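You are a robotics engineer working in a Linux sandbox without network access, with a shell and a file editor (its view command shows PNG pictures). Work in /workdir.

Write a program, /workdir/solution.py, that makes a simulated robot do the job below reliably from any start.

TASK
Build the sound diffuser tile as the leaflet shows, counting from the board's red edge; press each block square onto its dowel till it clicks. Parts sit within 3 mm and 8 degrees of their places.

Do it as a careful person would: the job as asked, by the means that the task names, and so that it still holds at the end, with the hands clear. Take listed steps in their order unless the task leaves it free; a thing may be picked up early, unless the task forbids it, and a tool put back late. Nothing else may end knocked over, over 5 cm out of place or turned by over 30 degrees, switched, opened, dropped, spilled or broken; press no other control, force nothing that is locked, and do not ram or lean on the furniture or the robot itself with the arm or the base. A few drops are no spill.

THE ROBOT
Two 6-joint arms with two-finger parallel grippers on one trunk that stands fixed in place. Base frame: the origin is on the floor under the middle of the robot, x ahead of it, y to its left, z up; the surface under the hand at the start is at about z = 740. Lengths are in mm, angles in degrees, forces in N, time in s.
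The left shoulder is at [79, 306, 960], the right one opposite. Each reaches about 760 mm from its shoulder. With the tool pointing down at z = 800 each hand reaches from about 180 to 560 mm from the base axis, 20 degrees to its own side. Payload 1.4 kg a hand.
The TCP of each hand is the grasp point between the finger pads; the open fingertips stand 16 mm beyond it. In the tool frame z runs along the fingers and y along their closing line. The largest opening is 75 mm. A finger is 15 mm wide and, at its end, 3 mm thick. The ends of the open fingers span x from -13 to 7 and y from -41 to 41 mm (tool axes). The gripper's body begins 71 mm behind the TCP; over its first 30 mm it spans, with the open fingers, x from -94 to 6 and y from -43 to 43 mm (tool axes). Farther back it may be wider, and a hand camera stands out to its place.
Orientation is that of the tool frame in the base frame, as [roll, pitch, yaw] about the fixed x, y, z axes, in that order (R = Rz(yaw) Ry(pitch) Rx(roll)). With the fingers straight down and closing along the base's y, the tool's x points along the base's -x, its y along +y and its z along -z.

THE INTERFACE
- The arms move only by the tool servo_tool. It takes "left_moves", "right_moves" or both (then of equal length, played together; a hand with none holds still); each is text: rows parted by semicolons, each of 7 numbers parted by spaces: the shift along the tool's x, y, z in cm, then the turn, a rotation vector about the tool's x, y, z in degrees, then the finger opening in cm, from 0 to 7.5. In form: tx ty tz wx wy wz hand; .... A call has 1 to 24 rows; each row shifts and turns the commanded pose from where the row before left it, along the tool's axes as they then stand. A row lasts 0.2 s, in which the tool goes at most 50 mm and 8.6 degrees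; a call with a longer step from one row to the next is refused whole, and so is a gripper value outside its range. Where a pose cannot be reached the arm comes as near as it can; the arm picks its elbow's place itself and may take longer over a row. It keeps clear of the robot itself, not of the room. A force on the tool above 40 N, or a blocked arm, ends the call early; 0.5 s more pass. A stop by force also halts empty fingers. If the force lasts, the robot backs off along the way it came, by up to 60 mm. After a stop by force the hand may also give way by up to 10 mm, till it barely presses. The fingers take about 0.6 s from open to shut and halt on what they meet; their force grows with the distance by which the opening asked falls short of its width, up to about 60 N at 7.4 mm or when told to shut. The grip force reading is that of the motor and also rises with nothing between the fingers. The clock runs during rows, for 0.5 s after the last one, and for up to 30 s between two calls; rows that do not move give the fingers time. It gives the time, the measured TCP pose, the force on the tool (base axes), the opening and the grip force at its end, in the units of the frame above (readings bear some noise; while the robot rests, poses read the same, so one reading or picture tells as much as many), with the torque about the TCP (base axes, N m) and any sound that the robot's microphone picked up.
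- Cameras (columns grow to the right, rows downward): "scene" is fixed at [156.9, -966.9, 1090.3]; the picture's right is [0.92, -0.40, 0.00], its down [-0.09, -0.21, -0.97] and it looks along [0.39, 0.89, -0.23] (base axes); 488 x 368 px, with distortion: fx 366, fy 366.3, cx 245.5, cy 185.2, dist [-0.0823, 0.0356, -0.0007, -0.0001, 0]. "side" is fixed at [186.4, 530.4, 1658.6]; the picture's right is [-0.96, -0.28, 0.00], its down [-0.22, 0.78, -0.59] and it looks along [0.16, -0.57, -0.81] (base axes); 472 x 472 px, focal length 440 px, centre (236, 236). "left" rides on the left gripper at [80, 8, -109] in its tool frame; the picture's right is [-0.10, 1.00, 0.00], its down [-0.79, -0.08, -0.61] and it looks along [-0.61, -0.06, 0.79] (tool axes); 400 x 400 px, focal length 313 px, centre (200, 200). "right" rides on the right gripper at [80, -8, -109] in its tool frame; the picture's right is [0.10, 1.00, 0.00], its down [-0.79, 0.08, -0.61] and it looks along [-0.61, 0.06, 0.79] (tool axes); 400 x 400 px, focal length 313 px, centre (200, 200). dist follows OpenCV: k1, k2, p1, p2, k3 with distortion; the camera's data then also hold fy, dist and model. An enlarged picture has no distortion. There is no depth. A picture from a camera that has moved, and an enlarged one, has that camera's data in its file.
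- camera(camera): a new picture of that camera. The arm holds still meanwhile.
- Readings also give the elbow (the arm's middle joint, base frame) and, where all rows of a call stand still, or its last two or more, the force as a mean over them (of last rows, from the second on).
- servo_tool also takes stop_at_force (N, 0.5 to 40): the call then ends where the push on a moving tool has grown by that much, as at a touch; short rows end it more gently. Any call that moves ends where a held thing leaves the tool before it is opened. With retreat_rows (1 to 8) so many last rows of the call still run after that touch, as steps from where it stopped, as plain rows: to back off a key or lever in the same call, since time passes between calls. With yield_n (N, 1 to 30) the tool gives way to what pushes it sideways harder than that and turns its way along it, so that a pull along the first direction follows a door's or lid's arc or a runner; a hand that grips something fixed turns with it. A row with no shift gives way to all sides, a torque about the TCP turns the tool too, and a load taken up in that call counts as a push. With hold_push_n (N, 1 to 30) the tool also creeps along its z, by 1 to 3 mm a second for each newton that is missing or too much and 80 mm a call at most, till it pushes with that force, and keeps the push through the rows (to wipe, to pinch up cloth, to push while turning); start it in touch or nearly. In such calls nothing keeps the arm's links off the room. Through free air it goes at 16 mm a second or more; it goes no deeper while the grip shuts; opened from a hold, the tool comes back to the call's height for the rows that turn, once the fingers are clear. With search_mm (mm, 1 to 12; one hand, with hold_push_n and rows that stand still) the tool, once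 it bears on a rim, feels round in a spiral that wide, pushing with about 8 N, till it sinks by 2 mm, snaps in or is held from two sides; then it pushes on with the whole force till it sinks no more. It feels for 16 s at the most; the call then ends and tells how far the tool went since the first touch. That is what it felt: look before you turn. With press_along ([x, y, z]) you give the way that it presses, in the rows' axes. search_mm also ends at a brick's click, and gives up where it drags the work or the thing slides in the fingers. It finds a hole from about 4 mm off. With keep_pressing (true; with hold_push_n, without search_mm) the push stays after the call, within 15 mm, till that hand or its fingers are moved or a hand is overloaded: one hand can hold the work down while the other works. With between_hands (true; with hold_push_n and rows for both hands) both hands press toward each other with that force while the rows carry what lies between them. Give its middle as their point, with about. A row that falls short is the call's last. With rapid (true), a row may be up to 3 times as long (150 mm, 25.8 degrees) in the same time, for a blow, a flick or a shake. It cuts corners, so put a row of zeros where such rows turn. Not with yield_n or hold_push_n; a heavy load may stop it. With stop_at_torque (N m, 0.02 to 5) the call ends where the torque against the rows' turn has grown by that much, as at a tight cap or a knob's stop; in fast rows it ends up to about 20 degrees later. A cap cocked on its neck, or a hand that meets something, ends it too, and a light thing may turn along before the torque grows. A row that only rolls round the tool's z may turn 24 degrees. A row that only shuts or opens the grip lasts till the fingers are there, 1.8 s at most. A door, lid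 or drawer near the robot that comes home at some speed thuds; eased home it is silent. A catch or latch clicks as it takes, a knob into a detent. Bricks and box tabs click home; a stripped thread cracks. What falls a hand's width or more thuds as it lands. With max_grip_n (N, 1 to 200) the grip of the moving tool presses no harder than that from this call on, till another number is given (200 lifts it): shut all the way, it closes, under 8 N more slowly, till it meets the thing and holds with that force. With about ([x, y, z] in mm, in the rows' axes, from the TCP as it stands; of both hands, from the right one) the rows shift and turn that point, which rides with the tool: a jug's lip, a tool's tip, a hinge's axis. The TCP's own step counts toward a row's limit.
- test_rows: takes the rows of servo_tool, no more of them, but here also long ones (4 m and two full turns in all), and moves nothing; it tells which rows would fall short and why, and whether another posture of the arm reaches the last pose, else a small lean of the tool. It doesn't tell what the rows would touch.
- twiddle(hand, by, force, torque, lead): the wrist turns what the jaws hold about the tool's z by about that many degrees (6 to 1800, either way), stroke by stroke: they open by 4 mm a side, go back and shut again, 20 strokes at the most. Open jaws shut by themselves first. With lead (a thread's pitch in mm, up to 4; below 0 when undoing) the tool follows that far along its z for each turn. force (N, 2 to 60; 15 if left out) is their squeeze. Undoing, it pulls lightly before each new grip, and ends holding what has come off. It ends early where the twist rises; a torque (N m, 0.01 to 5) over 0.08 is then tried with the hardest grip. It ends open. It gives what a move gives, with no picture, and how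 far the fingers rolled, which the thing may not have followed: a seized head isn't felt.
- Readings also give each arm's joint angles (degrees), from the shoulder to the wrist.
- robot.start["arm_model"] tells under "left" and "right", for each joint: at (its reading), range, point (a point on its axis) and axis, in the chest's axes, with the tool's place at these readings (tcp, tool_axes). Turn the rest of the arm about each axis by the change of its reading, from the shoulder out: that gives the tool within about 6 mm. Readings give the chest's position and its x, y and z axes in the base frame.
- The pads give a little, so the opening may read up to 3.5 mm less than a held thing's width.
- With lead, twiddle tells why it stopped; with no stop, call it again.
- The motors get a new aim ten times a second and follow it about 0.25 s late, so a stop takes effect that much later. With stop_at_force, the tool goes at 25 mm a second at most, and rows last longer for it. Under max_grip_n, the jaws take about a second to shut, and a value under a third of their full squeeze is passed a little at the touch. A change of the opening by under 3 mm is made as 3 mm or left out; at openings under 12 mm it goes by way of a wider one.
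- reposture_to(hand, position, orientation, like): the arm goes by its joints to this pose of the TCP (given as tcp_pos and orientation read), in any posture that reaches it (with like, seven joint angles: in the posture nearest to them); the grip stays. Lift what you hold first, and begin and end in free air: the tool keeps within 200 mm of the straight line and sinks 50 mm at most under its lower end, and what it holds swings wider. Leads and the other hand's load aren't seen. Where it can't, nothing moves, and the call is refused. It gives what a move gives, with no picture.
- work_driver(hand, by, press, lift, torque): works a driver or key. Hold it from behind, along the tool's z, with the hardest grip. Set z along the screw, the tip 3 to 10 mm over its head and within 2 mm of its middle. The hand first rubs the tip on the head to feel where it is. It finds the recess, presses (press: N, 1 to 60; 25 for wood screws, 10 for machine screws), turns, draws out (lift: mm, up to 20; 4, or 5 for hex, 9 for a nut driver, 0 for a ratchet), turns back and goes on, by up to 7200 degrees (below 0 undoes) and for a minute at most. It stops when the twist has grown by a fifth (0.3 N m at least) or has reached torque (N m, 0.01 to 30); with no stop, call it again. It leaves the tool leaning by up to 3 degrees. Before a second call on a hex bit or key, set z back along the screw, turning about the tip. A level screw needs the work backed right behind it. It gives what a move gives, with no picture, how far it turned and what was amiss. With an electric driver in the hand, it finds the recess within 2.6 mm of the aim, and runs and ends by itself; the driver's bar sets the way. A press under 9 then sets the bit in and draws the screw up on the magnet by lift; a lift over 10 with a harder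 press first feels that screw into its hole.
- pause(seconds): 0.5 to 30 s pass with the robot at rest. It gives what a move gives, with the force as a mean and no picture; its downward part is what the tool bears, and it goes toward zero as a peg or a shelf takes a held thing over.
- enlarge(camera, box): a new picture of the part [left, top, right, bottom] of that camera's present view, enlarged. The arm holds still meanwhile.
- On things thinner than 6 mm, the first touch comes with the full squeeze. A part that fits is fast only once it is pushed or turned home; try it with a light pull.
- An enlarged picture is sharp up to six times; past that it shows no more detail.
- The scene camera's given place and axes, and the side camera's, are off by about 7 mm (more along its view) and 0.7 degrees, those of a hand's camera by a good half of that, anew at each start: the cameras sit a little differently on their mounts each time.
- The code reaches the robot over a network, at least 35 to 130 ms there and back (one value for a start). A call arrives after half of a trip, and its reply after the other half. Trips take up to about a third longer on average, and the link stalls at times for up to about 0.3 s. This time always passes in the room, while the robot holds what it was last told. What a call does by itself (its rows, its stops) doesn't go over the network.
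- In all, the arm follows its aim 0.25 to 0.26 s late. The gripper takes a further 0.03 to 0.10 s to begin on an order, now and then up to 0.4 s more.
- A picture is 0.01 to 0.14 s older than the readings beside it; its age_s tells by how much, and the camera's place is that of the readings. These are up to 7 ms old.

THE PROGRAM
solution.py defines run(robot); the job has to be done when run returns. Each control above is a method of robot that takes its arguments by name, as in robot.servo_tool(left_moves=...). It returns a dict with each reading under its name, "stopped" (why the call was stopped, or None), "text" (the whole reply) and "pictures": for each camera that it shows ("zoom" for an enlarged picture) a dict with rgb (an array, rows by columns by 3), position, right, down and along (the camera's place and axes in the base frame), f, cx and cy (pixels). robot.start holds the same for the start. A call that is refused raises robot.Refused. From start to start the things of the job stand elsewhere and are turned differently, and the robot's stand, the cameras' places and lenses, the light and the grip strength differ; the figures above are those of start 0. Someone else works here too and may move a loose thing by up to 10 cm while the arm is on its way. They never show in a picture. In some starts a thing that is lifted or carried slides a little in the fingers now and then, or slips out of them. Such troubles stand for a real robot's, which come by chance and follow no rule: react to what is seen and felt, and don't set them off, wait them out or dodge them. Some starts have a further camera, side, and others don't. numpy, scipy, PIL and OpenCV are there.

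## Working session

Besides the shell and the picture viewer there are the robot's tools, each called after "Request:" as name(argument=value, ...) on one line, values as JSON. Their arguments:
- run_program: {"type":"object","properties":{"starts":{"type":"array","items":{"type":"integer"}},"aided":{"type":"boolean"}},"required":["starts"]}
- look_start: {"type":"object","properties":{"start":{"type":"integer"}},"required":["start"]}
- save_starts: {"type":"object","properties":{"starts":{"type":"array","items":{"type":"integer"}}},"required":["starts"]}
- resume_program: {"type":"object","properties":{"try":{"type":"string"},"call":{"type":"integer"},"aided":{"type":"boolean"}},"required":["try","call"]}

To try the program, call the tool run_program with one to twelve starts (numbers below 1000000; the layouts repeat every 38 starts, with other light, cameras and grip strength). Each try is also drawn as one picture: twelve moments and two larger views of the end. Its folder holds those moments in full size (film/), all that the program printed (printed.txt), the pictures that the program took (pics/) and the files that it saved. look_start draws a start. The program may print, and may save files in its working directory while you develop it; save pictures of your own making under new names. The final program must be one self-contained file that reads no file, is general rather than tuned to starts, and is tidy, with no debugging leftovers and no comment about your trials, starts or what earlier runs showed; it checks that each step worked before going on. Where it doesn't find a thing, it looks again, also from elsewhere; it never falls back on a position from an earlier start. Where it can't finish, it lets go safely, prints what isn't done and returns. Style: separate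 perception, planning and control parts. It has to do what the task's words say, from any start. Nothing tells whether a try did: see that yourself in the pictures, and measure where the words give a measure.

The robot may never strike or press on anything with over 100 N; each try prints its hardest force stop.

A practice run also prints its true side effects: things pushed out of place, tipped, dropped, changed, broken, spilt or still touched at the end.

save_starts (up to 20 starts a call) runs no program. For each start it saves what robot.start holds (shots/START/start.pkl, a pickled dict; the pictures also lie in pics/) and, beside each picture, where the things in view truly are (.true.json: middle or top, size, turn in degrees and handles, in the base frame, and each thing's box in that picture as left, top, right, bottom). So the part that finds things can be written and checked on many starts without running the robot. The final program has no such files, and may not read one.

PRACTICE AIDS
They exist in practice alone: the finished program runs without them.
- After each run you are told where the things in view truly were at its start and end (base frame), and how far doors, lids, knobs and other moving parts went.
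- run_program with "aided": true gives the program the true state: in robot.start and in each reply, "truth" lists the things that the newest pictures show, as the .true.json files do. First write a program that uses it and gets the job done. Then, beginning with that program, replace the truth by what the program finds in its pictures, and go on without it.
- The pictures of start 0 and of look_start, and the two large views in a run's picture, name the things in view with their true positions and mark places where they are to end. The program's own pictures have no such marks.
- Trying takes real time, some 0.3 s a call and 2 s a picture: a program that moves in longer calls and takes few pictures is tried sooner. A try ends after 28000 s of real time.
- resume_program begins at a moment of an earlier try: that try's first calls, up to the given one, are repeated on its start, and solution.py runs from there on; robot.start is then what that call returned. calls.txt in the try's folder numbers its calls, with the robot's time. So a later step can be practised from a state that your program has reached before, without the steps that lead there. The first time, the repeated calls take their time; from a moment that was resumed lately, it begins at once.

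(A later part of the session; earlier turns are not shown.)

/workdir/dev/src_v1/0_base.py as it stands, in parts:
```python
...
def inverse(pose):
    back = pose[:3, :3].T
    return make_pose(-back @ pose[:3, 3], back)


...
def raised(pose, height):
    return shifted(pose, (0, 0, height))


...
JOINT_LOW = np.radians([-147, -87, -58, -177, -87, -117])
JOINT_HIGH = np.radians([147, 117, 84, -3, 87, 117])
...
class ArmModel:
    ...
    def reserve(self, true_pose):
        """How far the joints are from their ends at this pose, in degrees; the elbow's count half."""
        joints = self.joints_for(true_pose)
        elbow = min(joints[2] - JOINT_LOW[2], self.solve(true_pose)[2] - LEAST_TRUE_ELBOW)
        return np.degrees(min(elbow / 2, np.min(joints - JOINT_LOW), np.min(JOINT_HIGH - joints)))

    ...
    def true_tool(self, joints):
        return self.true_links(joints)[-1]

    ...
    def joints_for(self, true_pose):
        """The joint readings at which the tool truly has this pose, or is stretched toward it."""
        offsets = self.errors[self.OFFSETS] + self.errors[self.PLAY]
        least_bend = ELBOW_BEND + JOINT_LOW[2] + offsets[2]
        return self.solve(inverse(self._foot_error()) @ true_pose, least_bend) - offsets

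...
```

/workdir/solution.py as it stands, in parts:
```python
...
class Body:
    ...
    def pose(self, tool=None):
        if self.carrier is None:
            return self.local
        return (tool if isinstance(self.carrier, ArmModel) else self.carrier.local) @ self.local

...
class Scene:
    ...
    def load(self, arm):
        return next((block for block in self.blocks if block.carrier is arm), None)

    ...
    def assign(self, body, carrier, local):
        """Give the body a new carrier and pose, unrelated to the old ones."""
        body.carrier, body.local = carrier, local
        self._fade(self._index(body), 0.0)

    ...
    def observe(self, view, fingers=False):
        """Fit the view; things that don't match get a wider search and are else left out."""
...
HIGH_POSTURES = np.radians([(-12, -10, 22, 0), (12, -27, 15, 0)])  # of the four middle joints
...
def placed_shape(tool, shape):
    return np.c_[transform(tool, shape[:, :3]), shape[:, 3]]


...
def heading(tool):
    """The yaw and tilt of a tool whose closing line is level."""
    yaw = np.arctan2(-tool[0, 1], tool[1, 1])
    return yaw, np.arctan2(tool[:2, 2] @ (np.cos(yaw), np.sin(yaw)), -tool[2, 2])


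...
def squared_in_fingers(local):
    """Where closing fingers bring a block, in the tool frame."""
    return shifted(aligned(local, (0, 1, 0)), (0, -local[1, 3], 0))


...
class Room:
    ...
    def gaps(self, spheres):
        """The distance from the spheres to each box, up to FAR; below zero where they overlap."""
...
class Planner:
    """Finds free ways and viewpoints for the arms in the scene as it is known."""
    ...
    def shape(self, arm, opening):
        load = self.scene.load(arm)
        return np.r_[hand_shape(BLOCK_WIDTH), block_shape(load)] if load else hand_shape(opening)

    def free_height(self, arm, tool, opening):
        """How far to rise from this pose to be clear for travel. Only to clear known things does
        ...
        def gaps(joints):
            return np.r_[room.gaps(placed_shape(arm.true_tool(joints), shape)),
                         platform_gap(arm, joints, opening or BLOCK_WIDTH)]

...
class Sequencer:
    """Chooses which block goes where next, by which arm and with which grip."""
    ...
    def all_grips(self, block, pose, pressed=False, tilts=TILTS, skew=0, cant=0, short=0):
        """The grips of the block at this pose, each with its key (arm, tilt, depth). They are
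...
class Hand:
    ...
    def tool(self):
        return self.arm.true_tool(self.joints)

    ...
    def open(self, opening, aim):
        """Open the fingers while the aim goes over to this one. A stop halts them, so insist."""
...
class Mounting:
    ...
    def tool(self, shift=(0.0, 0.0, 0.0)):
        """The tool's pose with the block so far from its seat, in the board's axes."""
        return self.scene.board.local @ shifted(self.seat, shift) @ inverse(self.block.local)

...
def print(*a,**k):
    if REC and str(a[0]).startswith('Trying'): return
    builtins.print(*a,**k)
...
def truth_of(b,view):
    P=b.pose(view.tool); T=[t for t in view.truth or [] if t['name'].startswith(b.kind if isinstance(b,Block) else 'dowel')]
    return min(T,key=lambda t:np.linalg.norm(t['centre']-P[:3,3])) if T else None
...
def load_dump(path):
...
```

Request:
run_program(starts=[60013,71129,82247,93371,104479,215597,326701,437819,548927,659041,760153,871277], aided=true)

```text
start 60013: the program ran to its end; ended at 966 s after 532 calls; force stops 0; side effects: none; picture: runs/037_start60013/film.png
truly, at the start (base frame, mm): dowel board middle [458.0, -140.0, 756.0], turned 78.0 degrees; purple block middle [520.0, 47.0, 780.0], turned -126.0 degrees; beige block middle [285.0, -137.0, 755.0], turned 178.0 degrees; grey block middle [632.0, -410.0, 792.0], turned 149.0 degrees; orange block middle [318.0, -365.0, 767.0], turned -76.0 degrees; beige block middle [392.0, -402.0, 755.0], turned 5.0 degrees; grey block middle [372.0, 53.0, 792.0], turned 99.0 degrees; orange block middle [366.0, 141.0, 767.0], turned 112.0 degrees; purple block middle [449.0, -311.0, 780.0], turned -48.0 degrees; orange block middle [306.0, 29.0, 767.0], turned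 -115.0 degrees; purple block middle [434.0, 47.0, 780.0], turned -91.0 degrees; beige block middle [369.0, -297.0, 755.0], turned -91.0 degrees; grey block middle [466.0, -393.0, 792.0], turned -127.0 degrees; orange block middle [314.0, -466.0, 767.0], turned 7.0 degrees; beige block middle [701.0, 145.0, 755.0], turned -121.0 degrees; grey block middle [434.0, 106.0, 792.0], turned 76.0 degrees
truly, at the end (base frame, mm): dowel board middle [458.0, -140.0, 756.0], turned 78.0 degrees; purple block middle [451.0, -77.0, 800.0], turned -103.0 degrees; beige block middle [490.0, -86.0, 775.0], turned -103.0 degrees; grey block middle [403.0, -108.0, 813.0], turned 168.0 degrees; orange block middle [512.0, -173.0, 788.0], turned -13.0 degrees; beige block middle [425.0, -194.0, 775.0], turned 77.0 degrees; grey block middle [503.0, -212.0, 813.0], turned 77.0 degrees; orange block middle [464.0, -203.0, 788.0], turned 77.0 degrees; purple block middle [482.0, -125.0, 800.0], turned -13.0 degrees; orange block middle [412.0, -69.0, 788.0], turned 168.0 degrees; purple block middle [386.0, -186.0, 800.0], turned -13.0 degrees; beige block middle [521.0, -134.0, 775.0], turned -13.0 degrees; grey block middle [529.0, -95.0, 813.0], turned 167.0 degrees; orange block middle [442.0, -116.0, 788.0], turned 77.0 degrees; beige block middle [395.0, -147.0, 775.0], turned -103.0 degrees; grey block middle [434.0, -155.0, 813.0], turned -13.0 degrees
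The tile is built: every block clicked onto its dowel.

start 71129: the program ran to its end; ended at 944 s after 509 calls; force stops 0; side effects: none; picture: runs/037_start71129/film.png
truly, at the start (base frame, mm): dowel board middle [415.0, -40.0, 756.0], turned -90.0 degrees; purple block middle [591.0, 225.0, 780.0], turned 33.0 degrees; beige block middle [251.0, 49.0, 755.0], turned 142.0 degrees; grey block middle [495.0, -348.0, 792.0], turned -58.0 degrees; orange block middle [308.0, -245.0, 767.0], turned -137.0 degrees; beige block middle [295.0, -178.0, 755.0], turned -76.0 degrees; grey block middle [333.0, 108.0, 792.0], turned -93.0 degrees; orange block middle [300.0, 171.0, 767.0], turned 140.0 degrees; purple block middle [659.0, -295.0, 780.0], turned -140.0 degrees; orange block middle [301.0, 249.0, 767.0], turned 18.0 degrees; purple block middle [453.0, 105.0, 780.0], turned 41.0 degrees; beige block middle [255.0, -83.0, 755.0], turned -165.0 degrees; grey block middle [386.0, -301.0, 792.0], turned -148.0 degrees; orange block middle [460.0, -243.0, 767.0], turned -123.0 degrees; beige block middle [472.0, 233.0, 755.0], turned -32.0 degrees; grey block middle [378.0, 205.0, 792.0], turned 175.0 degrees
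truly, at the end (base frame, mm): dowel board middle [415.0, -40.0, 756.0], turned -90.0 degrees; purple block middle [395.0, -60.0, 800.0], turned 90.0 degrees; beige block middle [395.0, -100.0, 775.0], turned 180.0 degrees; grey block middle [435.0, -20.0, 813.0], turned -90.0 degrees; orange block middle [475.0, -100.0, 788.0], turned -90.0 degrees; beige block middle [435.0, 20.0, 775.0], turned -90.0 degrees; grey block middle [355.0, 20.0, 813.0], turned -90.0 degrees; orange block middle [355.0, -20.0, 788.0], turned 89.0 degrees; purple block middle [435.0, -100.0, 800.0], turned -91.0 degrees; orange block middle [395.0, 20.0, 788.0], turned -91.0 degrees; purple block middle [475.0, 20.0, 800.0], turned 0.0 degrees; beige block middle [475.0, -20.0, 775.0], turned 90.0 degrees; grey block middle [475.0, -60.0, 813.0], turned 0.0 degrees; orange block middle [435.0, -60.0, 788.0], turned -90.0 degrees; beige block middle [355.0, -60.0, 775.0], turned -91.0 degrees; grey block middle [355.0, -100.0, 813.0], turned -91.0 degrees
The tile is built: every block clicked onto its dowel.

start 82247: the program ran to its end; ended at 692 s after 381 calls; force stops 0; side effects: df purple is still touched; picture: runs/037_start82247/film.png
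truly, at the start (base frame, mm): dowel board middle [465.0, -140.0, 756.0], turned -90.0 degrees; purple block middle [608.0, 127.0, 780.0], turned 16.0 degrees; beige block middle [355.0, 18.0, 755.0], turned 96.0 degrees; grey block middle [321.0, -158.0, 792.0], turned -17.0 degrees; orange block middle [405.0, -429.0, 767.0], turned 144.0 degrees; beige block middle [313.0, -278.0, 755.0], turned -1.0 degrees; grey block middle [525.0, 106.0, 792.0], turned -106.0 degrees; orange block middle [457.0, 129.0, 767.0], turned -31.0 degrees; purple block middle [355.0, -356.0, 780.0], turned -163.0 degrees; orange block middle [321.0, 85.0, 767.0], turned -61.0 degrees; purple block middle [317.0, 184.0, 780.0], turned 72.0 degrees; beige block middle [437.0, -322.0, 755.0], turned -112.0 degrees; grey block middle [634.0, -429.0, 792.0], turned 11.0 degrees; orange block middle [547.0, -389.0, 767.0], turned -167.0 degrees; beige block middle [528.0, 27.0, 755.0], turned -36.0 degrees; grey block middle [454.0, 37.0, 792.0], turned -151.0 degrees
truly, at the end (base frame, mm): dowel board middle [465.0, -140.0, 756.0], turned -90.0 degrees; purple block middle [607.0, 127.0, 823.0], turned 16.0 degrees; beige block middle [525.0, -120.0, 775.0], turned 89.0 degrees; grey block middle [321.0, -158.0, 792.0], turned -17.0 degrees; orange block middle [485.0, -160.0, 788.0], turned 179.0 degrees; beige block middle [445.0, -200.0, 775.0], turned 0.0 degrees; grey block middle [525.0, 106.0, 792.0], turned -106.0 degrees; orange block middle [405.0, -120.0, 788.0], turned -90.0 degrees; purple block middle [485.0, -200.0, 800.0], turned 180.0 degrees; orange block middle [525.0, -200.0, 788.0], turned 0.0 degrees; purple block middle [525.0, -80.0, 800.0], turned 90.0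 degrees; beige block middle [485.0, -80.0, 775.0], turned -90.0 degrees; grey block middle [634.0, -429.0, 792.0], turned 11.0 degrees; orange block middle [445.0, -80.0, 788.0], turned -90.0 degrees; beige block middle [405.0, -160.0, 775.0], turned 0.0 degrees; grey block middle [471.0, -310.0, 792.0], turned -179.0 degrees
Not finished: the held purple block can't be put down. Without a block, counting from the red edge: row 1 column 3, row 2 column 2, row 3 column 3, row 4 column 1, row 4 column 4.
While withdrawing: no free way for the left arm.
While withdrawing: no free way for the left arm.
While withdrawing: no free way for the left arm.

start 93371: the program ran to its end; ended at 983 s after 522 calls; force stops 0; side effects: none; picture: runs/037_start93371/film.png
truly, at the start (base frame, mm): dowel board middle [415.0, -90.0, 756.0], turned -90.0 degrees; purple block middle [476.0, 165.0, 780.0], turned -171.0 degrees; beige block middle [307.0, 65.0, 755.0], turned -66.0 degrees; grey block middle [267.0, -361.0, 792.0], turned -51.0 degrees; orange block middle [381.0, -365.0, 767.0], turned 148.0 degrees; beige block middle [263.0, -101.0, 755.0], turned -21.0 degrees; grey block middle [342.0, 163.0, 792.0], turned -57.0 degrees; orange block middle [369.0, 99.0, 767.0], turned -180.0 degrees; purple block middle [244.0, -236.0, 780.0], turned 125.0 degrees; orange block middle [238.0, 65.0, 767.0], turned 166.0 degrees; purple block middle [498.0, 73.0, 780.0], turned -83.0 degrees; beige block middle [277.0, -171.0, 755.0], turned -7.0 degrees; grey block middle [490.0, -297.0, 792.0], turned -25.0 degrees; orange block middle [349.0, -280.0, 767.0], turned 45.0 degrees; beige block middle [436.0, 92.0, 755.0], turned -88.0 degrees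; grey block middle [555.0, 175.0, 792.0], turned 5.0 degrees
truly, at the end (base frame, mm): dowel board middle [415.0, -90.0, 756.0], turned -90.0 degrees; purple block middle [475.0, -30.0, 800.0], turned 90.0 degrees; beige block middle [355.0, -110.0, 775.0], turned 0.0 degrees; grey block middle [435.0, -70.0, 813.0], turned 0.0 degrees; orange block middle [435.0, -110.0, 788.0], turned -90.0 degrees; beige block middle [475.0, -70.0, 775.0], turned 0.0 degrees; grey block middle [355.0, -150.0, 813.0], turned 1.0 degrees; orange block middle [395.0, -30.0, 788.0], turned -90.0 degrees; purple block middle [435.0, -150.0, 800.0], turned 90.0 degrees; orange block middle [355.0, -70.0, 788.0], turned 89.0 degrees; purple block middle [395.0, -110.0, 800.0], turned -90.0 degrees; beige block middle [435.0, -30.0, 775.0], turned 0.0 degrees; grey block middle [475.0, -110.0, 813.0], turned 0.0 degrees; orange block middle [475.0, -150.0, 788.0], turned -180.0 degrees; beige block middle [395.0, -150.0, 775.0], turned 0.0 degrees; grey block middle [355.0, -30.0, 813.0], turned 0.0 degrees
The tile is built: every block clicked onto its dowel.

start 104479: the program ran to its end; ended at 980 s after 518 calls; force stops 0; side effects: none; picture: runs/037_start104479/film.png
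truly, at the start (base frame, mm): dowel board middle [468.0, 11.0, 756.0], turned -88.0 degrees; purple block middle [314.0, 22.0, 780.0], turned 90.0 degrees; beige block middle [559.0, 277.0, 755.0], turned -57.0 degrees; grey block middle [485.0, -171.0, 792.0], turned -121.0 degrees; orange block middle [408.0, -169.0, 767.0], turned 124.0 degrees; beige block middle [385.0, -272.0, 755.0], turned 175.0 degrees; grey block middle [455.0, 231.0, 792.0], turned -119.0 degrees; orange block middle [509.0, 164.0, 767.0], turned 116.0 degrees; purple block middle [531.0, -320.0, 780.0], turned 170.0 degrees; orange block middle [385.0, 219.0, 767.0], turned 48.0 degrees; purple block middle [660.0, 281.0, 780.0], turned -47.0 degrees; beige block middle [319.0, -254.0, 755.0], turned -95.0 degrees; grey block middle [463.0, -237.0, 792.0], turned -114.0 degrees; orange block middle [315.0, -44.0, 767.0], turned 142.0 degrees; beige block middle [315.0, 129.0, 755.0], turned -20.0 degrees; grey block middle [347.0, 288.0, 792.0], turned 0.0 degrees
truly, at the end (base frame, mm): dowel board middle [466.0, 9.0, 756.0], turned -89.0 degrees; purple block middle [525.0, 71.0, 800.0], turned 91.0 degrees; beige block middle [526.0, 31.0, 775.0], turned 1.0 degrees; grey block middle [526.0, -9.0, 813.0], turned -178.0 degrees; orange block middle [527.0, -49.0, 788.0], turned -178.0 degrees; beige block middle [407.0, -12.0, 775.0], turned 2.0 degrees; grey block middle [486.0, 30.0, 813.0], turned 91.0 degrees; orange block middle [487.0, -10.0, 788.0], turned 91.0 degrees; purple block middle [487.0, -50.0, 800.0], turned -89.0 degrees; orange block middle [406.0, 28.0, 788.0], turned 91.0 degrees; purple block middle [447.0, -11.0, 800.0], turned 1.0 degrees; beige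 block middle [485.0, 70.0, 775.0], turned -179.0 degrees; grey block middle [405.0, 68.0, 813.0], turned -178.0 degrees; orange block middle [445.0, 69.0, 788.0], turned -89.0 degrees; beige block middle [447.0, -51.0, 775.0], turned 2.0 degrees; grey block middle [407.0, -52.0, 813.0], turned -179.0 degrees
The tile is built: every block clicked onto its dowel.

start 215597: the program ran to its end; ended at 1104 s after 565 calls; force stops 0; side effects: none; picture: runs/037_start215597/film.png
truly, at the start (base frame, mm): dowel board middle [524.0, -5.0, 756.0], turned -86.0 degrees; purple block middle [365.0, 255.0, 780.0], turned 94.0 degrees; beige block middle [425.0, 228.0, 755.0], turned -98.0 degrees; grey block middle [368.0, -319.0, 792.0], turned -159.0 degrees; orange block middle [762.0, -205.0, 767.0], turned -13.0 degrees; beige block middle [449.0, 145.0, 755.0], turned -92.0 degrees; grey block middle [583.0, 260.0, 792.0], turned -26.0 degrees; orange block middle [441.0, 297.0, 767.0], turned 74.0 degrees; purple block middle [366.0, -91.0, 780.0], turned -104.0 degrees; orange block middle [380.0, 83.0, 767.0], turned 173.0 degrees; purple block middle [719.0, 307.0, 780.0], turned 148.0 degrees; beige block middle [446.0, -200.0, 755.0], turned 51.0 degrees; grey block middle [543.0, -219.0, 792.0], turned 110.0 degrees; orange block middle [643.0, -223.0, 767.0], turned -19.0 degrees; beige block middle [553.0, 176.0, 755.0], turned 37.0 degrees; grey block middle [376.0, 156.0, 792.0], turned -3.0 degrees
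truly, at the end (base frame, mm): dowel board middle [522.0, -5.0, 756.0], turned -86.0 degrees; purple block middle [578.0, 59.0, 800.0], turned 93.0 degrees; beige block middle [538.0, 56.0, 775.0], turned -86.0 degrees; grey block middle [583.0, -21.0, 813.0], turned -175.0 degrees; orange block middle [461.0, 11.0, 788.0], turned -87.0 degrees; beige block middle [464.0, -29.0, 775.0], turned -177.0 degrees; grey block middle [541.0, 17.0, 813.0], turned 5.0 degrees; orange block middle [498.0, 54.0, 788.0], turned 94.0 degrees; purple block middle [546.0, -63.0, 800.0], turned -176.0 degrees; orange block middle [586.0, -60.0, 788.0], turned 94.0 degrees; purple block middle [503.0, -26.0, 800.0], turned 94.0 degrees; beige block middle [506.0, -66.0, 775.0], turned 94.0 degrees; grey block middle [466.0, -69.0, 813.0], turned 93.0 degrees; orange block middle [543.0, -23.0, 788.0], turned 3.0 degrees; beige block middle [580.0, 19.0, 775.0], turned 3.0 degrees; grey block middle [458.0, 51.0, 813.0], turned -86.0 degrees
The tile is built: every block clicked onto its dowel.

start 326701: the program ran to its end; ended at 1044 s after 549 calls; force stops 0; side effects: none; picture: runs/037_start326701/film.png
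truly, at the start (base frame, mm): dowel board middle [465.0, -140.0, 756.0], turned -90.0 degrees; purple block middle [608.0, 127.0, 780.0], turned 16.0 degrees; beige block middle [355.0, 18.0, 755.0], turned 96.0 degrees; grey block middle [321.0, -158.0, 792.0], turned -17.0 degrees; orange block middle [405.0, -429.0, 767.0], turned 144.0 degrees; beige block middle [313.0, -278.0, 755.0], turned -1.0 degrees; grey block middle [525.0, 106.0, 792.0], turned -106.0 degrees; orange block middle [457.0, 129.0, 767.0], turned -31.0 degrees; purple block middle [355.0, -356.0, 780.0], turned -163.0 degrees; orange block middle [321.0, 85.0, 767.0], turned -61.0 degrees; purple block middle [317.0, 184.0, 780.0], turned 72.0 degrees; beige block middle [437.0, -322.0, 755.0], turned -112.0 degrees; grey block middle [634.0, -429.0, 792.0], turned 11.0 degrees; orange block middle [547.0, -389.0, 767.0], turned -167.0 degrees; beige block middle [528.0, 27.0, 755.0], turned -36.0 degrees; grey block middle [454.0, 37.0, 792.0], turned -151.0 degrees
truly, at the end (base frame, mm): dowel board middle [464.0, -140.0, 756.0], turned -90.0 degrees; purple block middle [444.0, -160.0, 800.0], turned -90.0 degrees; beige block middle [524.0, -120.0, 775.0], turned 91.0 degrees; grey block middle [484.0, -120.0, 813.0], turned 0.0 degrees; orange block middle [524.0, -200.0, 788.0], turned -89.0 degrees; beige block middle [444.0, -200.0, 775.0], turned 1.0 degrees; grey block middle [404.0, -81.0, 813.0], turned -90.0 degrees; orange block middle [404.0, -121.0, 788.0], turned -90.0 degrees; purple block middle [484.0, -200.0, 800.0], turned -90.0 degrees; orange block middle [484.0, -160.0, 788.0], turned 0.0 degrees; purple block middle [524.0, -80.0, 800.0], turned 91.0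 degrees; beige block middle [484.0, -80.0, 775.0], turned -90.0 degrees; grey block middle [404.0, -201.0, 813.0], turned 90.0 degrees; orange block middle [444.0, -80.0, 788.0], turned -90.0 degrees; beige block middle [404.0, -161.0, 775.0], turned 1.0 degrees; grey block middle [524.0, -160.0, 813.0], turned -180.0 degrees
The tile is built: every block clicked onto its dowel.

start 437819: the program ran to its end; ended at 937 s after 499 calls; force stops 0; side effects: none; picture: runs/037_start437819/film.png
truly, at the start (base frame, mm): dowel board middle [465.0, -40.0, 756.0], turned -90.0 degrees; purple block middle [376.0, 249.0, 780.0], turned 20.0 degrees; beige block middle [305.0, 37.0, 755.0], turned -18.0 degrees; grey block middle [414.0, -264.0, 792.0], turned -35.0 degrees; orange block middle [320.0, -80.0, 767.0], turned 127.0 degrees; beige block middle [432.0, 109.0, 755.0], turned 45.0 degrees; grey block middle [355.0, 157.0, 792.0], turned 9.0 degrees; orange block middle [311.0, 243.0, 767.0], turned 76.0 degrees; purple block middle [319.0, -221.0, 780.0], turned 49.0 degrees; orange block middle [497.0, 182.0, 767.0], turned -57.0 degrees; purple block middle [427.0, 178.0, 780.0], turned 88.0 degrees; beige block middle [519.0, -205.0, 755.0], turned 78.0 degrees; grey block middle [503.0, -271.0, 792.0], turned 2.0 degrees; orange block middle [337.0, -305.0, 767.0], turned 83.0 degrees; beige block middle [518.0, 107.0, 755.0], turned -138.0 degrees; grey block middle [567.0, 176.0, 792.0], turned 1.0 degrees
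truly, at the end (base frame, mm): dowel board middle [464.0, -40.0, 756.0], turned -90.0 degrees; purple block middle [444.0, -60.0, 800.0], turned 89.0 degrees; beige block middle [524.0, -20.0, 775.0], turned -91.0 degrees; grey block middle [484.0, -20.0, 813.0], turned -1.0 degrees; orange block middle [524.0, -100.0, 788.0], turned 90.0 degrees; beige block middle [404.0, -60.0, 775.0], turned 0.0 degrees; grey block middle [524.0, -60.0, 813.0], turned -90.0 degrees; orange block middle [444.0, 20.0, 788.0], turned 90.0 degrees; purple block middle [484.0, -100.0, 800.0], turned 90.0 degrees; orange block middle [404.0, -20.0, 788.0], turned 179.0 degrees; purple block middle [524.0, 20.0, 800.0], turned 89.0 degrees; beige block middle [444.0, -100.0, 775.0], turned 0.0 degrees; grey block middle [404.0, -100.0, 813.0], turned 1.0 degrees; orange block middle [484.0, -60.0, 788.0], turned -90.0 degrees; beige block middle [484.0, 20.0, 775.0], turned 90.0 degrees; grey block middle [404.0, 20.0, 813.0], turned -90.0 degrees
The tile is built: every block clicked onto its dowel.

start 548927: the program ran to its end; ended at 953 s after 517 calls; force stops 0; side effects: none; picture: runs/037_start548927/film.png
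truly, at the start (base frame, mm): dowel board middle [468.0, 11.0, 756.0], turned -88.0 degrees; purple block middle [314.0, 22.0, 780.0], turned 90.0 degrees; beige block middle [559.0, 277.0, 755.0], turned -57.0 degrees; grey block middle [485.0, -171.0, 792.0], turned -121.0 degrees; orange block middle [408.0, -169.0, 767.0], turned 124.0 degrees; beige block middle [385.0, -272.0, 755.0], turned 175.0 degrees; grey block middle [455.0, 231.0, 792.0], turned -119.0 degrees; orange block middle [509.0, 164.0, 767.0], turned 116.0 degrees; purple block middle [531.0, -320.0, 780.0], turned 170.0 degrees; orange block middle [385.0, 219.0, 767.0], turned 48.0 degrees; purple block middle [660.0, 281.0, 780.0], turned -47.0 degrees; beige block middle [319.0, -254.0, 755.0], turned -95.0 degrees; grey block middle [463.0, -237.0, 792.0], turned -114.0 degrees; orange block middle [315.0, -44.0, 767.0], turned 142.0 degrees; beige block middle [315.0, 129.0, 755.0], turned -20.0 degrees; grey block middle [347.0, 288.0, 792.0], turned 0.0 degrees
truly, at the end (base frame, mm): dowel board middle [467.0, 10.0, 756.0], turned -88.0 degrees; purple block middle [525.0, 72.0, 800.0], turned 92.0 degrees; beige block middle [526.0, 32.0, 775.0], turned 2.0 degrees; grey block middle [405.0, 68.0, 813.0], turned -88.0 degrees; orange block middle [529.0, -48.0, 788.0], turned -177.0 degrees; beige block middle [408.0, -12.0, 775.0], turned 1.0 degrees; grey block middle [528.0, -8.0, 813.0], turned -178.0 degrees; orange block middle [488.0, -10.0, 788.0], turned -178.0 degrees; purple block middle [489.0, -50.0, 800.0], turned -88.0 degrees; orange block middle [407.0, 28.0, 788.0], turned 92.0 degrees; purple block middle [448.0, -11.0, 800.0], turned 2.0 degrees; beige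 block middle [485.0, 70.0, 775.0], turned -178.0 degrees; grey block middle [409.0, -52.0, 813.0], turned -179.0 degrees; orange block middle [445.0, 69.0, 788.0], turned -88.0 degrees; beige block middle [449.0, -51.0, 775.0], turned 2.0 degrees; grey block middle [487.0, 30.0, 813.0], turned -88.0 degrees
The tile is built: every block clicked onto its dowel.

start 659041: the program ran to its end; ended at 969 s after 516 calls; force stops 0; side effects: none; picture: runs/037_start659041/film.png
truly, at the start (base frame, mm): dowel board middle [473.0, 67.0, 756.0], turned -93.0 degrees; purple block middle [505.0, 285.0, 780.0], turned 137.0 degrees; beige block middle [464.0, 216.0, 755.0], turned -115.0 degrees; grey block middle [325.0, -262.0, 792.0], turned 21.0 degrees; orange block middle [343.0, -163.0, 767.0], turned 52.0 degrees; beige block middle [541.0, -169.0, 755.0], turned 107.0 degrees; grey block middle [413.0, 359.0, 792.0], turned 131.0 degrees; orange block middle [325.0, 235.0, 767.0], turned -63.0 degrees; purple block middle [420.0, -194.0, 780.0], turned -55.0 degrees; orange block middle [392.0, 252.0, 767.0], turned 99.0 degrees; purple block middle [551.0, 380.0, 780.0], turned 101.0 degrees; beige block middle [324.0, -4.0, 755.0], turned -166.0 degrees; grey block middle [635.0, -197.0, 792.0], turned 121.0 degrees; orange block middle [314.0, 110.0, 767.0], turned -44.0 degrees; beige block middle [497.0, -105.0, 755.0], turned 121.0 degrees; grey block middle [610.0, 311.0, 792.0], turned -59.0 degrees
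truly, at the end (base frame, mm): dowel board middle [472.0, 67.0, 756.0], turned -93.0 degrees; purple block middle [535.0, 125.0, 800.0], turned 88.0 degrees; beige block middle [495.0, 126.0, 775.0], turned 88.0 degrees; grey block middle [410.0, 10.0, 813.0], turned -3.0 degrees; orange block middle [491.0, 47.0, 788.0], turned -3.0 degrees; beige block middle [412.0, 50.0, 775.0], turned 87.0 degrees; grey block middle [493.0, 87.0, 813.0], turned -2.0 degrees; orange block middle [530.0, 5.0, 788.0], turned -93.0 degrees; purple block middle [452.0, 48.0, 800.0], turned -2.0 degrees; orange block middle [413.0, 90.0, 788.0], turned -3.0 degrees; purple block middle [490.0, 7.0, 800.0], turned 87.0 degrees; beige block middle [533.0, 85.0, 775.0], turned 177.0 degrees; grey block middle [415.0, 130.0, 813.0], turned 176.0 degrees; orange block middle [455.0, 128.0, 788.0], turned 87.0 degrees; beige block middle [450.0, 8.0, 775.0], turned 177.0 degrees; grey block middle [531.0, 45.0, 813.0], turned -92.0 degrees
The tile is built: every block clicked onto its dowel.

start 760153: the program ran to its end; ended at 1030 s after 527 calls; force stops 0; side effects: none; picture: runs/037_start760153/film.png
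truly, at the start (base frame, mm): dowel board middle [372.0, -85.0, 756.0], turned -89.0 degrees; purple block middle [390.0, 205.0, 780.0], turned 153.0 degrees; beige block middle [223.0, -190.0, 755.0], turned 51.0 degrees; grey block middle [304.0, -280.0, 792.0], turned -87.0 degrees; orange block middle [603.0, -356.0, 767.0], turned -127.0 degrees; beige block middle [422.0, -248.0, 755.0], turned -129.0 degrees; grey block middle [369.0, 125.0, 792.0], turned 155.0 degrees; orange block middle [303.0, 61.0, 767.0], turned -20.0 degrees; purple block middle [415.0, -323.0, 780.0], turned 20.0 degrees; orange block middle [219.0, -14.0, 767.0], turned -50.0 degrees; purple block middle [432.0, 69.0, 780.0], turned -13.0 degrees; beige block middle [212.0, -308.0, 755.0], turned 85.0 degrees; grey block middle [442.0, -414.0, 792.0], turned 116.0 degrees; orange block middle [351.0, -360.0, 767.0], turned 164.0 degrees; beige block middle [490.0, 184.0, 755.0], turned 49.0 degrees; grey block middle [225.0, 161.0, 792.0], turned -30.0 degrees
truly, at the end (base frame, mm): dowel board middle [371.0, -85.0, 756.0], turned -89.0 degrees; purple block middle [352.0, -105.0, 800.0], turned 1.0 degrees; beige block middle [352.0, -145.0, 775.0], turned 92.0 degrees; grey block middle [310.0, -26.0, 813.0], turned -90.0 degrees; orange block middle [311.0, -66.0, 788.0], turned -88.0 degrees; beige block middle [431.0, -64.0, 775.0], turned -89.0 degrees; grey block middle [312.0, -146.0, 813.0], turned 0.0 degrees; orange block middle [350.0, -25.0, 788.0], turned 91.0 degrees; purple block middle [392.0, -144.0, 800.0], turned 1.0 degrees; orange block middle [392.0, -104.0, 788.0], turned 0.0 degrees; purple block middle [430.0, -24.0, 800.0], turned -90.0 degrees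; beige block middle [312.0, -106.0, 775.0], turned -179.0 degrees; grey block middle [432.0, -104.0, 813.0], turned -179.0 degrees; orange block middle [432.0, -144.0, 788.0], turned -90.0 degrees; beige block middle [390.0, -24.0, 775.0], turned 90.0 degrees; grey block middle [391.0, -64.0, 813.0], turned 90.0 degrees
The tile is built: every block clicked onto its dowel.

start 871277: the program ran to its end; ended at 302 s after 153 calls; force stops 0; side effects: none; picture: runs/037_start871277/film.png
truly, at the start (base frame, mm): dowel board middle [404.0, -48.0, 756.0], turned -94.0 degrees; purple block middle [283.0, 264.0, 780.0], turned -32.0 degrees; beige block middle [349.0, 190.0, 755.0], turned -14.0 degrees; grey block middle [253.0, -48.0, 792.0], turned -67.0 degrees; orange block middle [271.0, -340.0, 767.0], turned 20.0 degrees; beige block middle [448.0, -266.0, 755.0], turned 115.0 degrees; grey block middle [609.0, 248.0, 792.0], turned -76.0 degrees; orange block middle [268.0, 171.0, 767.0], turned -96.0 degrees; purple block middle [294.0, -209.0, 780.0], turned -140.0 degrees; orange block middle [243.0, 67.0, 767.0], turned 102.0 degrees; purple block middle [486.0, 152.0, 780.0], turned 124.0 degrees; beige block middle [486.0, -339.0, 755.0], turned -15.0 degrees; grey block middle [617.0, -264.0, 792.0], turned 106.0 degrees; orange block middle [333.0, -281.0, 767.0], turned -86.0 degrees; beige block middle [468.0, 248.0, 755.0], turned 14.0 degrees; grey block middle [337.0, 124.0, 792.0], turned 78.0 degrees
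truly, at the end (base frame, mm): dowel board middle [404.0, -48.0, 756.0], turned -94.0 degrees; purple block middle [283.0, 264.0, 780.0], turned -32.0 degrees; beige block middle [349.0, 190.0, 755.0], turned -14.0 degrees; grey block middle [253.0, -48.0, 792.0], turned -67.0 degrees; orange block middle [271.0, -340.0, 767.0], turned 20.0 degrees; beige block middle [466.0, -32.0, 775.0], turned 176.0 degrees; grey block middle [609.0, 248.0, 792.0], turned -76.0 degrees; orange block middle [268.0, 171.0, 767.0], turned -96.0 degrees; purple block middle [294.0, -209.0, 780.0], turned -140.0 degrees; orange block middle [243.0, 67.0, 767.0], turned 102.0 degrees; purple block middle [486.0, 152.0, 780.0], turned 124.0 degrees; beige block middle [485.0, -341.0, 759.0], turned 165.0 degrees; grey block middle [617.0, -264.0, 792.0], turned 106.0 degrees; orange block middle [333.0, -281.0, 767.0], turned -86.0 degrees; beige block middle [468.0, 248.0, 755.0], turned 14.0 degrees; grey block middle [337.0, 124.0, 792.0], turned 78.0 degrees
Not finished: there is no place for the held beige block. Without a block, counting from the red edge: row 1 column 1, row 1 column 3, row 1 column 4, row 2 column 1, row 2 column 2, row 2 column 3, row 2 column 4, row 3 column 1, row 3 column 3, row 3 column 4, row 4 column 1, row 4 column 2, row 4 column 3, row 4 column 4.
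```

```bash
cd /workdir; for r in runs/037_*; do echo "== $r $(grep -c 'pressed.*False' $r/log.txt)"; grep -E "SETBACK|NOTE" $r/log.txt | cut -c1-120 | head -4; done; grep -vE "^(board|guess)" runs/037_start82247/log.txt | tail -18 | cut -c1-200; echo; grep -vE "^(board|guess)" runs/037_start871277/log.txt | tail -42 | cut -c1-220
```

```text
== runs/037_start104479 0
== runs/037_start215597 0
== runs/037_start326701 0
== runs/037_start437819 0
== runs/037_start548927 0
NOTE retake 123 495
== runs/037_start60013 0
SETBACK 163.4 87 the beige block isn't where it was
== runs/037_start659041 0
== runs/037_start71129 0
== runs/037_start760153 0
SETBACK 808.6 417 the block slipped from the right hand
== runs/037_start82247 1
SETBACK 654.8 357 no free way for the left arm
SETBACK 657.4 359 no free way for the left arm
SETBACK 659.9 361 no free way for the left arm
SETBACK 662.8 363 no free way for the left arm
== runs/037_start871277 0
== runs/037_start93371 0
   gate [ 0.   1.2 30. ] [ 0.  -0.6 -8.4]
   sight [-0.8  1.4 19.3] tile 265 0.84
   settle 1 [-1.2  0.1 -1.4] [ 2.9  0.3 -0.2]
   thread 4.0 [-0.7 -0.1  0.3]
   pressed 21.0 True [1.2, -0.6, 19.5] [-0.3 -0.4  0. ]
   HOME
TRANSFER 635.0 348 purple block [611.8 125.1] left [15.9 28. ] [323.  15.] [-90.  28.]
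   settle 0 [ 0.8 -0.5 -0. ] [-0.2  0.1  0. ]
   settle 0 [-0.8 -1.2  1.2] [ 0.2  0.3 -0.3]
SETBACK 654.8 357 no free way for the left arm
SETBACK 657.4 359 no free way for the left arm
SETBACK 659.9 361 no free way for the left arm
SETBACK 662.8 363 no free way for the left arm
SETBACK 665.5 365 no free way for the left arm
SETBACK 669.0 367 no free way for the left arm
SETBACK 672.2 369 no free way for the left arm
SETBACK 675.7 371 no free way for the left arm
SETBACK 679.1 373 no free way for the left arm

plan pbgobgopo-pbgobg [618.8  -6.2 872.7] True
TRANSFER 204.6 110 beige block [ 448.6 -268. ] right [25.4 15. ] (0, 1) [86.1 15. ]
   settle 0 [ 0.5 -0.8 -0.2] [-0.1  0.3  0.1]
   settle 0 [ 0.1 -1.   1.1] [-0.   0.3 -0.3]
   destination tile 357 0.91
   sight [  0.5  -1.2 112.1] tile 300 0.93
   sight [-1.3  2.1 18.2] tile 249 0.93
   settle 0 [-0.3 -0.4 -1.6] [0.1 0.1 0.5]
   thread 4.0 [-0.7  0.7 -0.3]
   pressed 21.0 True [-2.0, -0.2, 20.3] [-0.1  0.4 -0. ]
   HOME
TRANSFER 252.2 131 beige block [ 486.6 -340.7] right [-105.3    8. ] (1, 0) [86.  8.]
   settle 0 [ 2.7  1.1 -0.5] [-0.8 -0.3  0.1]
MOVED 138 265.7 beige block [475.0, -337.0, 759.0] 163.0 90
   settle 1 [1.4 0.4 0.4] [-0.1 -0.4 -1.3]
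load 101 32 [  8.5  -6.7 -11.7  -2.3  -9.9  -1.9]
SLID 33 144 [ 6.1  6.2 13.6] [-2.1 10.7  2.3]
   destination tile 328 0.94
   settle 0 [-0.4  0.1 -0.4] [ 0.1 -0.   0.1]
```

```bash
cd /workdir && grep -E "^(board)" runs/037_start871277/log.txt | cut -c1-60 | tr '\n' ';' | cut -c1-2500; echo; ls runs/037_start871277/dump | tr '\n' ' '; sed -n 131,153p runs/037_start871277/calls.txt | tr '\n' ';'; cat dev/show.py; python3 dev/show.py runs/037_start871277 31 32 33
```

```text
board left False 23103 0.98 420 0.97;board left False 35469 0.99 448 0.98;board left False 48690 0.99 480 0.97;board left False 44892 0.99 479 0.97;board left False 42219 0.89 481 0.82;board left True 42201 0.89 481 0.82;board right False 25839 0.98 425 0.96;board right False 34317 0.99 442 0.95;board right False 49311 0.99 463 0.96;board right False 45081 0.99 472 0.96;board right False 40545 0.87 472 0.78;board right True 40518 0.87 472 0.78;

001_leaflet.pkl 002_survey.pkl 003_survey.pkl 004_survey.pkl 005_survey.pkl 006_survey.pkl 007_survey.pkl 008_survey.pkl 009_survey.pkl 010_survey.pkl 011_survey.pkl 012_survey.pkl 013_survey.pkl 014_survey.pkl 015_survey.pkl 016_survey.pkl 017_survey.pkl 018_survey.pkl 019_survey.pkl 020_survey.pkl 021_survey.pkl 022_survey.pkl 023_survey.pkl 024_survey.pkl 025_survey.pkl 026_before.pkl 027_before.pkl 028_before.pkl 029_before.pkl 030_before.pkl 031_before.pkl 032_before.pkl 033_before.pkl 131 252.2 s servo_tool;132 258.7 s servo_tool;133 260.1 s servo_tool;134 260.1 s camera;135 261.5 s servo_tool;136 263.6 s servo_tool;137 263.6 s camera;138 265.7 s servo_tool;139 267.5 s servo_tool;140 268.7 s servo_tool;141 271.3 s servo_tool;142 276.8 s servo_tool;143 278.2 s servo_tool;144 278.2 s camera;145 281.1 s servo_tool;146 281.9 s servo_tool;147 287.9 s servo_tool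;148 289.3 s servo_tool;149 292.9 s servo_tool;150 294.7 s servo_tool;151 296.1 s servo_tool;152 298.5 s servo_tool;153 301.8 s servo_tool;import sys,glob; sys.path.insert(0,'/workdir')
from solution import *
run=glob.glob(f'/workdir/runs/{sys.argv[1]}')[0]; ims=[]; cl='c' in sys.argv; big=2 if 'big' in sys.argv else 1
for k in sys.argv[2:]:
    if not k.isdigit(): continue
    f=glob.glob(run+'/dump/%03d_*'%int(k))[0]; sc,v=load_dump(f)
    if 'raw' not in sys.argv: S=sc.observe(v)
    im=overlay(sc,v,big); cv2.putText(im,k,(5,390*big),0,.7,(0,255,255),2); ims.append(im)
    if cl: ims.append(cv2.resize(classes(v),None,fx=big,fy=big))
sheet(ims,min(len(ims),4//big))Traceback (most recent call last):
  File "/workdir/dev/show.py", line 3, in <module>
    run=glob.glob(f'/workdir/runs/{sys.argv[1]}')[0]; ims=[]; cl='c' in sys.argv; big=2 if 'big' in sys.argv else 1
        ~~~~~~~~~~~~~~~~~~~~~~~~~~~~~~~~~~~~~~~~~^^^
IndexError: list index out of range
```

```bash
cd /workdir && python3 dev/show.py 037_start871277 31 32 33 && cat > dev/t10.py <<'E'
import sys,glob; sys.path.insert(0,'/workdir')
from solution import *
for f in sys.argv[1:]:
    sc,v=load_dump(f); S=sc.observe(v)
    print(f.split('/')[-1],'tool',v.tool[:3,3],np.degrees(heading(v.tool)))
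    for b,s in S.items():
        if isinstance(b,Block) and s.marks>10:
            t=truth_of(b,v); P=b.pose(v.tool)
            print('  ',b,P[:3,3],round(np.degrees(np.arctan2(P[1,0],P[0,0]))%90,1),'| true',t and (t['centre'],t['yaw']%90,t['tilt']),'%.2f %d %.2f'%s[1:])
E
python3 dev/t10.py runs/037_start871277/dump/03[123]*
```

```text
031_before.pkl tool [ 505.4 -307.7  886.9] [-104.9    7.6]
   beige block [ 486.9 -340.8  755. ] 74.6 | true ([486.0, -339.0, 755.0], 75.0, 0) 0.99 35 1.00
032_before.pkl tool [ 491.6 -338.8  810.9] [-105.4    8.2]
   beige block [ 487.  -340.7  755. ] 74.7 | true ([486.0, -339.0, 755.0], 75.0, 0) 1.00 53 1.00
033_before.pkl tool [417.2 -33.8 903. ] [85.6  7.9]
   grey block [337.7 122.6 792.5] 77.8 | true ([337.0, 124.0, 792.0], 78.0, 0) 0.98 16 0.94
   orange block [242.5  65.  767.5] 12.5 | true ([243.0, 67.0, 767.0], 12.0, 0) 0.99 30 1.00
   orange block [268.  169.5 767.5] 83.5 | true ([268.0, 171.0, 767.0], 84.0, 0) 0.97 25 0.88
   beige block [465.9 -34.5 775. ] 85.9 | true ([466.0, -32.0, 775.0], 86.0, 0) 1.00 40 1.00
   beige block [417.7 -28.3 891.4] 85.7 | true ([417.0, -26.0, 894.0], 24.0, 90) 0.96 34 0.62
```

View /workdir/view/a.png

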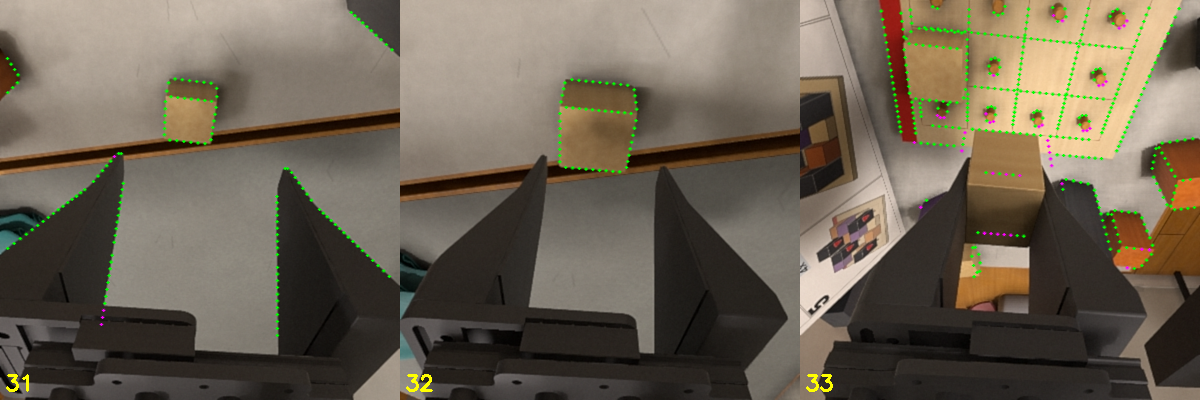

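```bash
cd /workdir && ls runs/037_start82247/dump | tail -2; cat > dev/t11.py <<'E'
import sys,glob; sys.path.insert(0,'/workdir')
from solution import *
f=sorted(glob.glob('runs/037_start82247/dump/*'))[-1]
sc,v=load_dump(f); sc.observe(v); pl=Planner(sc); sq=Sequencer(sc,pl)
b=min(sc.loose,key=lambda b:np.linalg.norm(b.local[:2,3]-(611,125))); arm=sc.arms['left']
G=[(k,g) for k,g in sq.all_grips(b,b.local) if k[0] is arm and k[1]==28 and abs(np.degrees(heading(g.tool)[0])-16)<5]
print([(k[2],round(g.cost,1),round(arm.reserve(g.tool),1)) for k,g in G])
for k,g in G[-1:]:
    sc.assign(b,arm,squared_in_fingers(inverse(g.tool)@b.local))
    h=pl.free_height(arm,g.tool,0); print('free height',h)
    t=raised(g.tool,h); j=arm.joints_for(t); print(np.degrees(j),arm.reserve(t)); print(np.degrees(JOINT_LOW),np.degrees(JOINT_HIGH))
    room=pl.room(); shape=pl.shape(arm,0)
    def G(j): 
        g=room.gaps(placed_shape(arm.true_tool(j),shape)); return [(str(n)[:8],round(x,1)) for n,x in zip(room.names,g) if x<39]
    print(G(j))
    for hi in HIGH_POSTURES:
        for share in (.05,.1,.2,.3,.45,.7,1):
            jj=j+share*np.r_[0,hi-j[1:5],0]; print(share,arm.true_tool(jj)[:3,3],G(jj))
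E
python3 dev/t11.py; python3 - <<'E'
import pickle,glob,numpy as np
w=[pickle.load(open(f,'rb'))['opening'] for r in glob.glob('/workdir/runs/037_*') for f in sorted(glob.glob(r+'/dump/*'))[30::7]]
w=np.array(w); print(np.percentile(w[(w<50)&(w>5)],[0,1,10,50,90,100])); print(pickle.load(open('/workdir/runs/037_start871277/dump/033_before.pkl','rb'))['opening'])
E
grep -n "BLOCK_WIDTH =\|BLOCK_HEIGHTS =\|FULL_OPENING =" src/*.py; grep -n "def reserve" -A16 src/0_base.py
```

```text
090_before.pkl
091_before.pkl
[(8.0, np.float64(1.2), np.float64(8.2)), (12.0, np.float64(1.0), np.float64(8.5)), (18.0, np.float64(0.7), np.float64(9.0)), (26.0, np.float64(0.3), np.float64(9.5))]
free height 48.0
[-20.7  60.4 -46.9 -39.6  16.6  32.5] 4.630177065039918
[-147.  -87.  -58. -177.  -87. -117.] [147. 117.  84.  -3.  87. 117.]
[('unknown', np.float64(-57.0))]
0.05 [593.8 127.1 868.1] [('unknown', np.float64(-37.2)), ('grey blo', np.float64(26.0))]
0.1 [578.6 130.  888.1] [('unknown', np.float64(-17.8)), ('grey blo', np.float64(11.3))]
0.2 [545.  137.  926.5] [('unknown', np.float64(19.6)), ('grey blo', np.float64(21.2))]
0.3 [507.6 145.5 962.5] []
0.45 [ 445.2  160.5 1011. ] []
0.7 [ 328.2  190.5 1074.7] []
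1 [ 176.9  230.9 1119. ] [('<solutio', np.float64(17.0))]
0.05 [596.6 126.1 861.9] [('unknown', np.float64(-43.4)), ('grey blo', np.float64(28.6))]
0.1 [584.8 127.8 876.1] [('unknown', np.float64(-29.9)), ('grey blo', np.float64(16.0))]
0.2 [559.5 131.8 903.9] [('unknown', np.float64(-3.0)), ('grey blo', np.float64(1.0))]
0.3 [532.2 136.6 931.2] [('unknown', np.float64(23.3)), ('grey blo', np.float64(23.6))]
0.45 [487.5 145.1 970.5] []
0.7 [ 404.8  162.4 1031. ] []
1 [ 295.2  187.1 1093.2] []
[36.9   36.989 37.    37.2   37.4   37.5  ]
29.4
src/0_base.py:16:BLOCK_WIDTH = 38.0
src/0_base.py:17:BLOCK_HEIGHTS = {"beige": 30.0, "orange": 55.0, "purple": 80.0, "grey": 105.0}  # leaflet's order
src/0_base.py:152:FULL_OPENING = 75.0
227:    def reserve(self, true_pose):
228-        """How far the joints are from their ends at this pose, in degrees; the elbow's count half."""
229-        joints = self.joints_for(true_pose)
230-        elbow = min(joints[2] - JOINT_LOW[2], self.solve(true_pose)[2] - LEAST_TRUE_ELBOW)
231-        return np.degrees(min(elbow / 2, np.min(joints - JOINT_LOW), np.min(JOINT_HIGH - joints)))
232-
233-    def reaches(self, true_pose, reserve=0.1):
234-        return self.reserve(true_pose) >= reserve
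235-
236-    def prior_covariance(self):
237-        """Whatever the errors are, they all but cancel at the tool's point in the home posture."""
238-        home = make_pose((330, 270 * self.sign, 950), TOOL_DOWN)
239-        rows = (adjoint(inverse(home)) @ self.error_motions(self.solve(home))[0])[:3]
240-        rows[:, self.PLAY] = 0
241-        return np.linalg.inv(np.diag(self.PRIOR ** -2) + rows.T @ rows / 3.5 ** 2)
242-
243-    def _foot_error(self):
```

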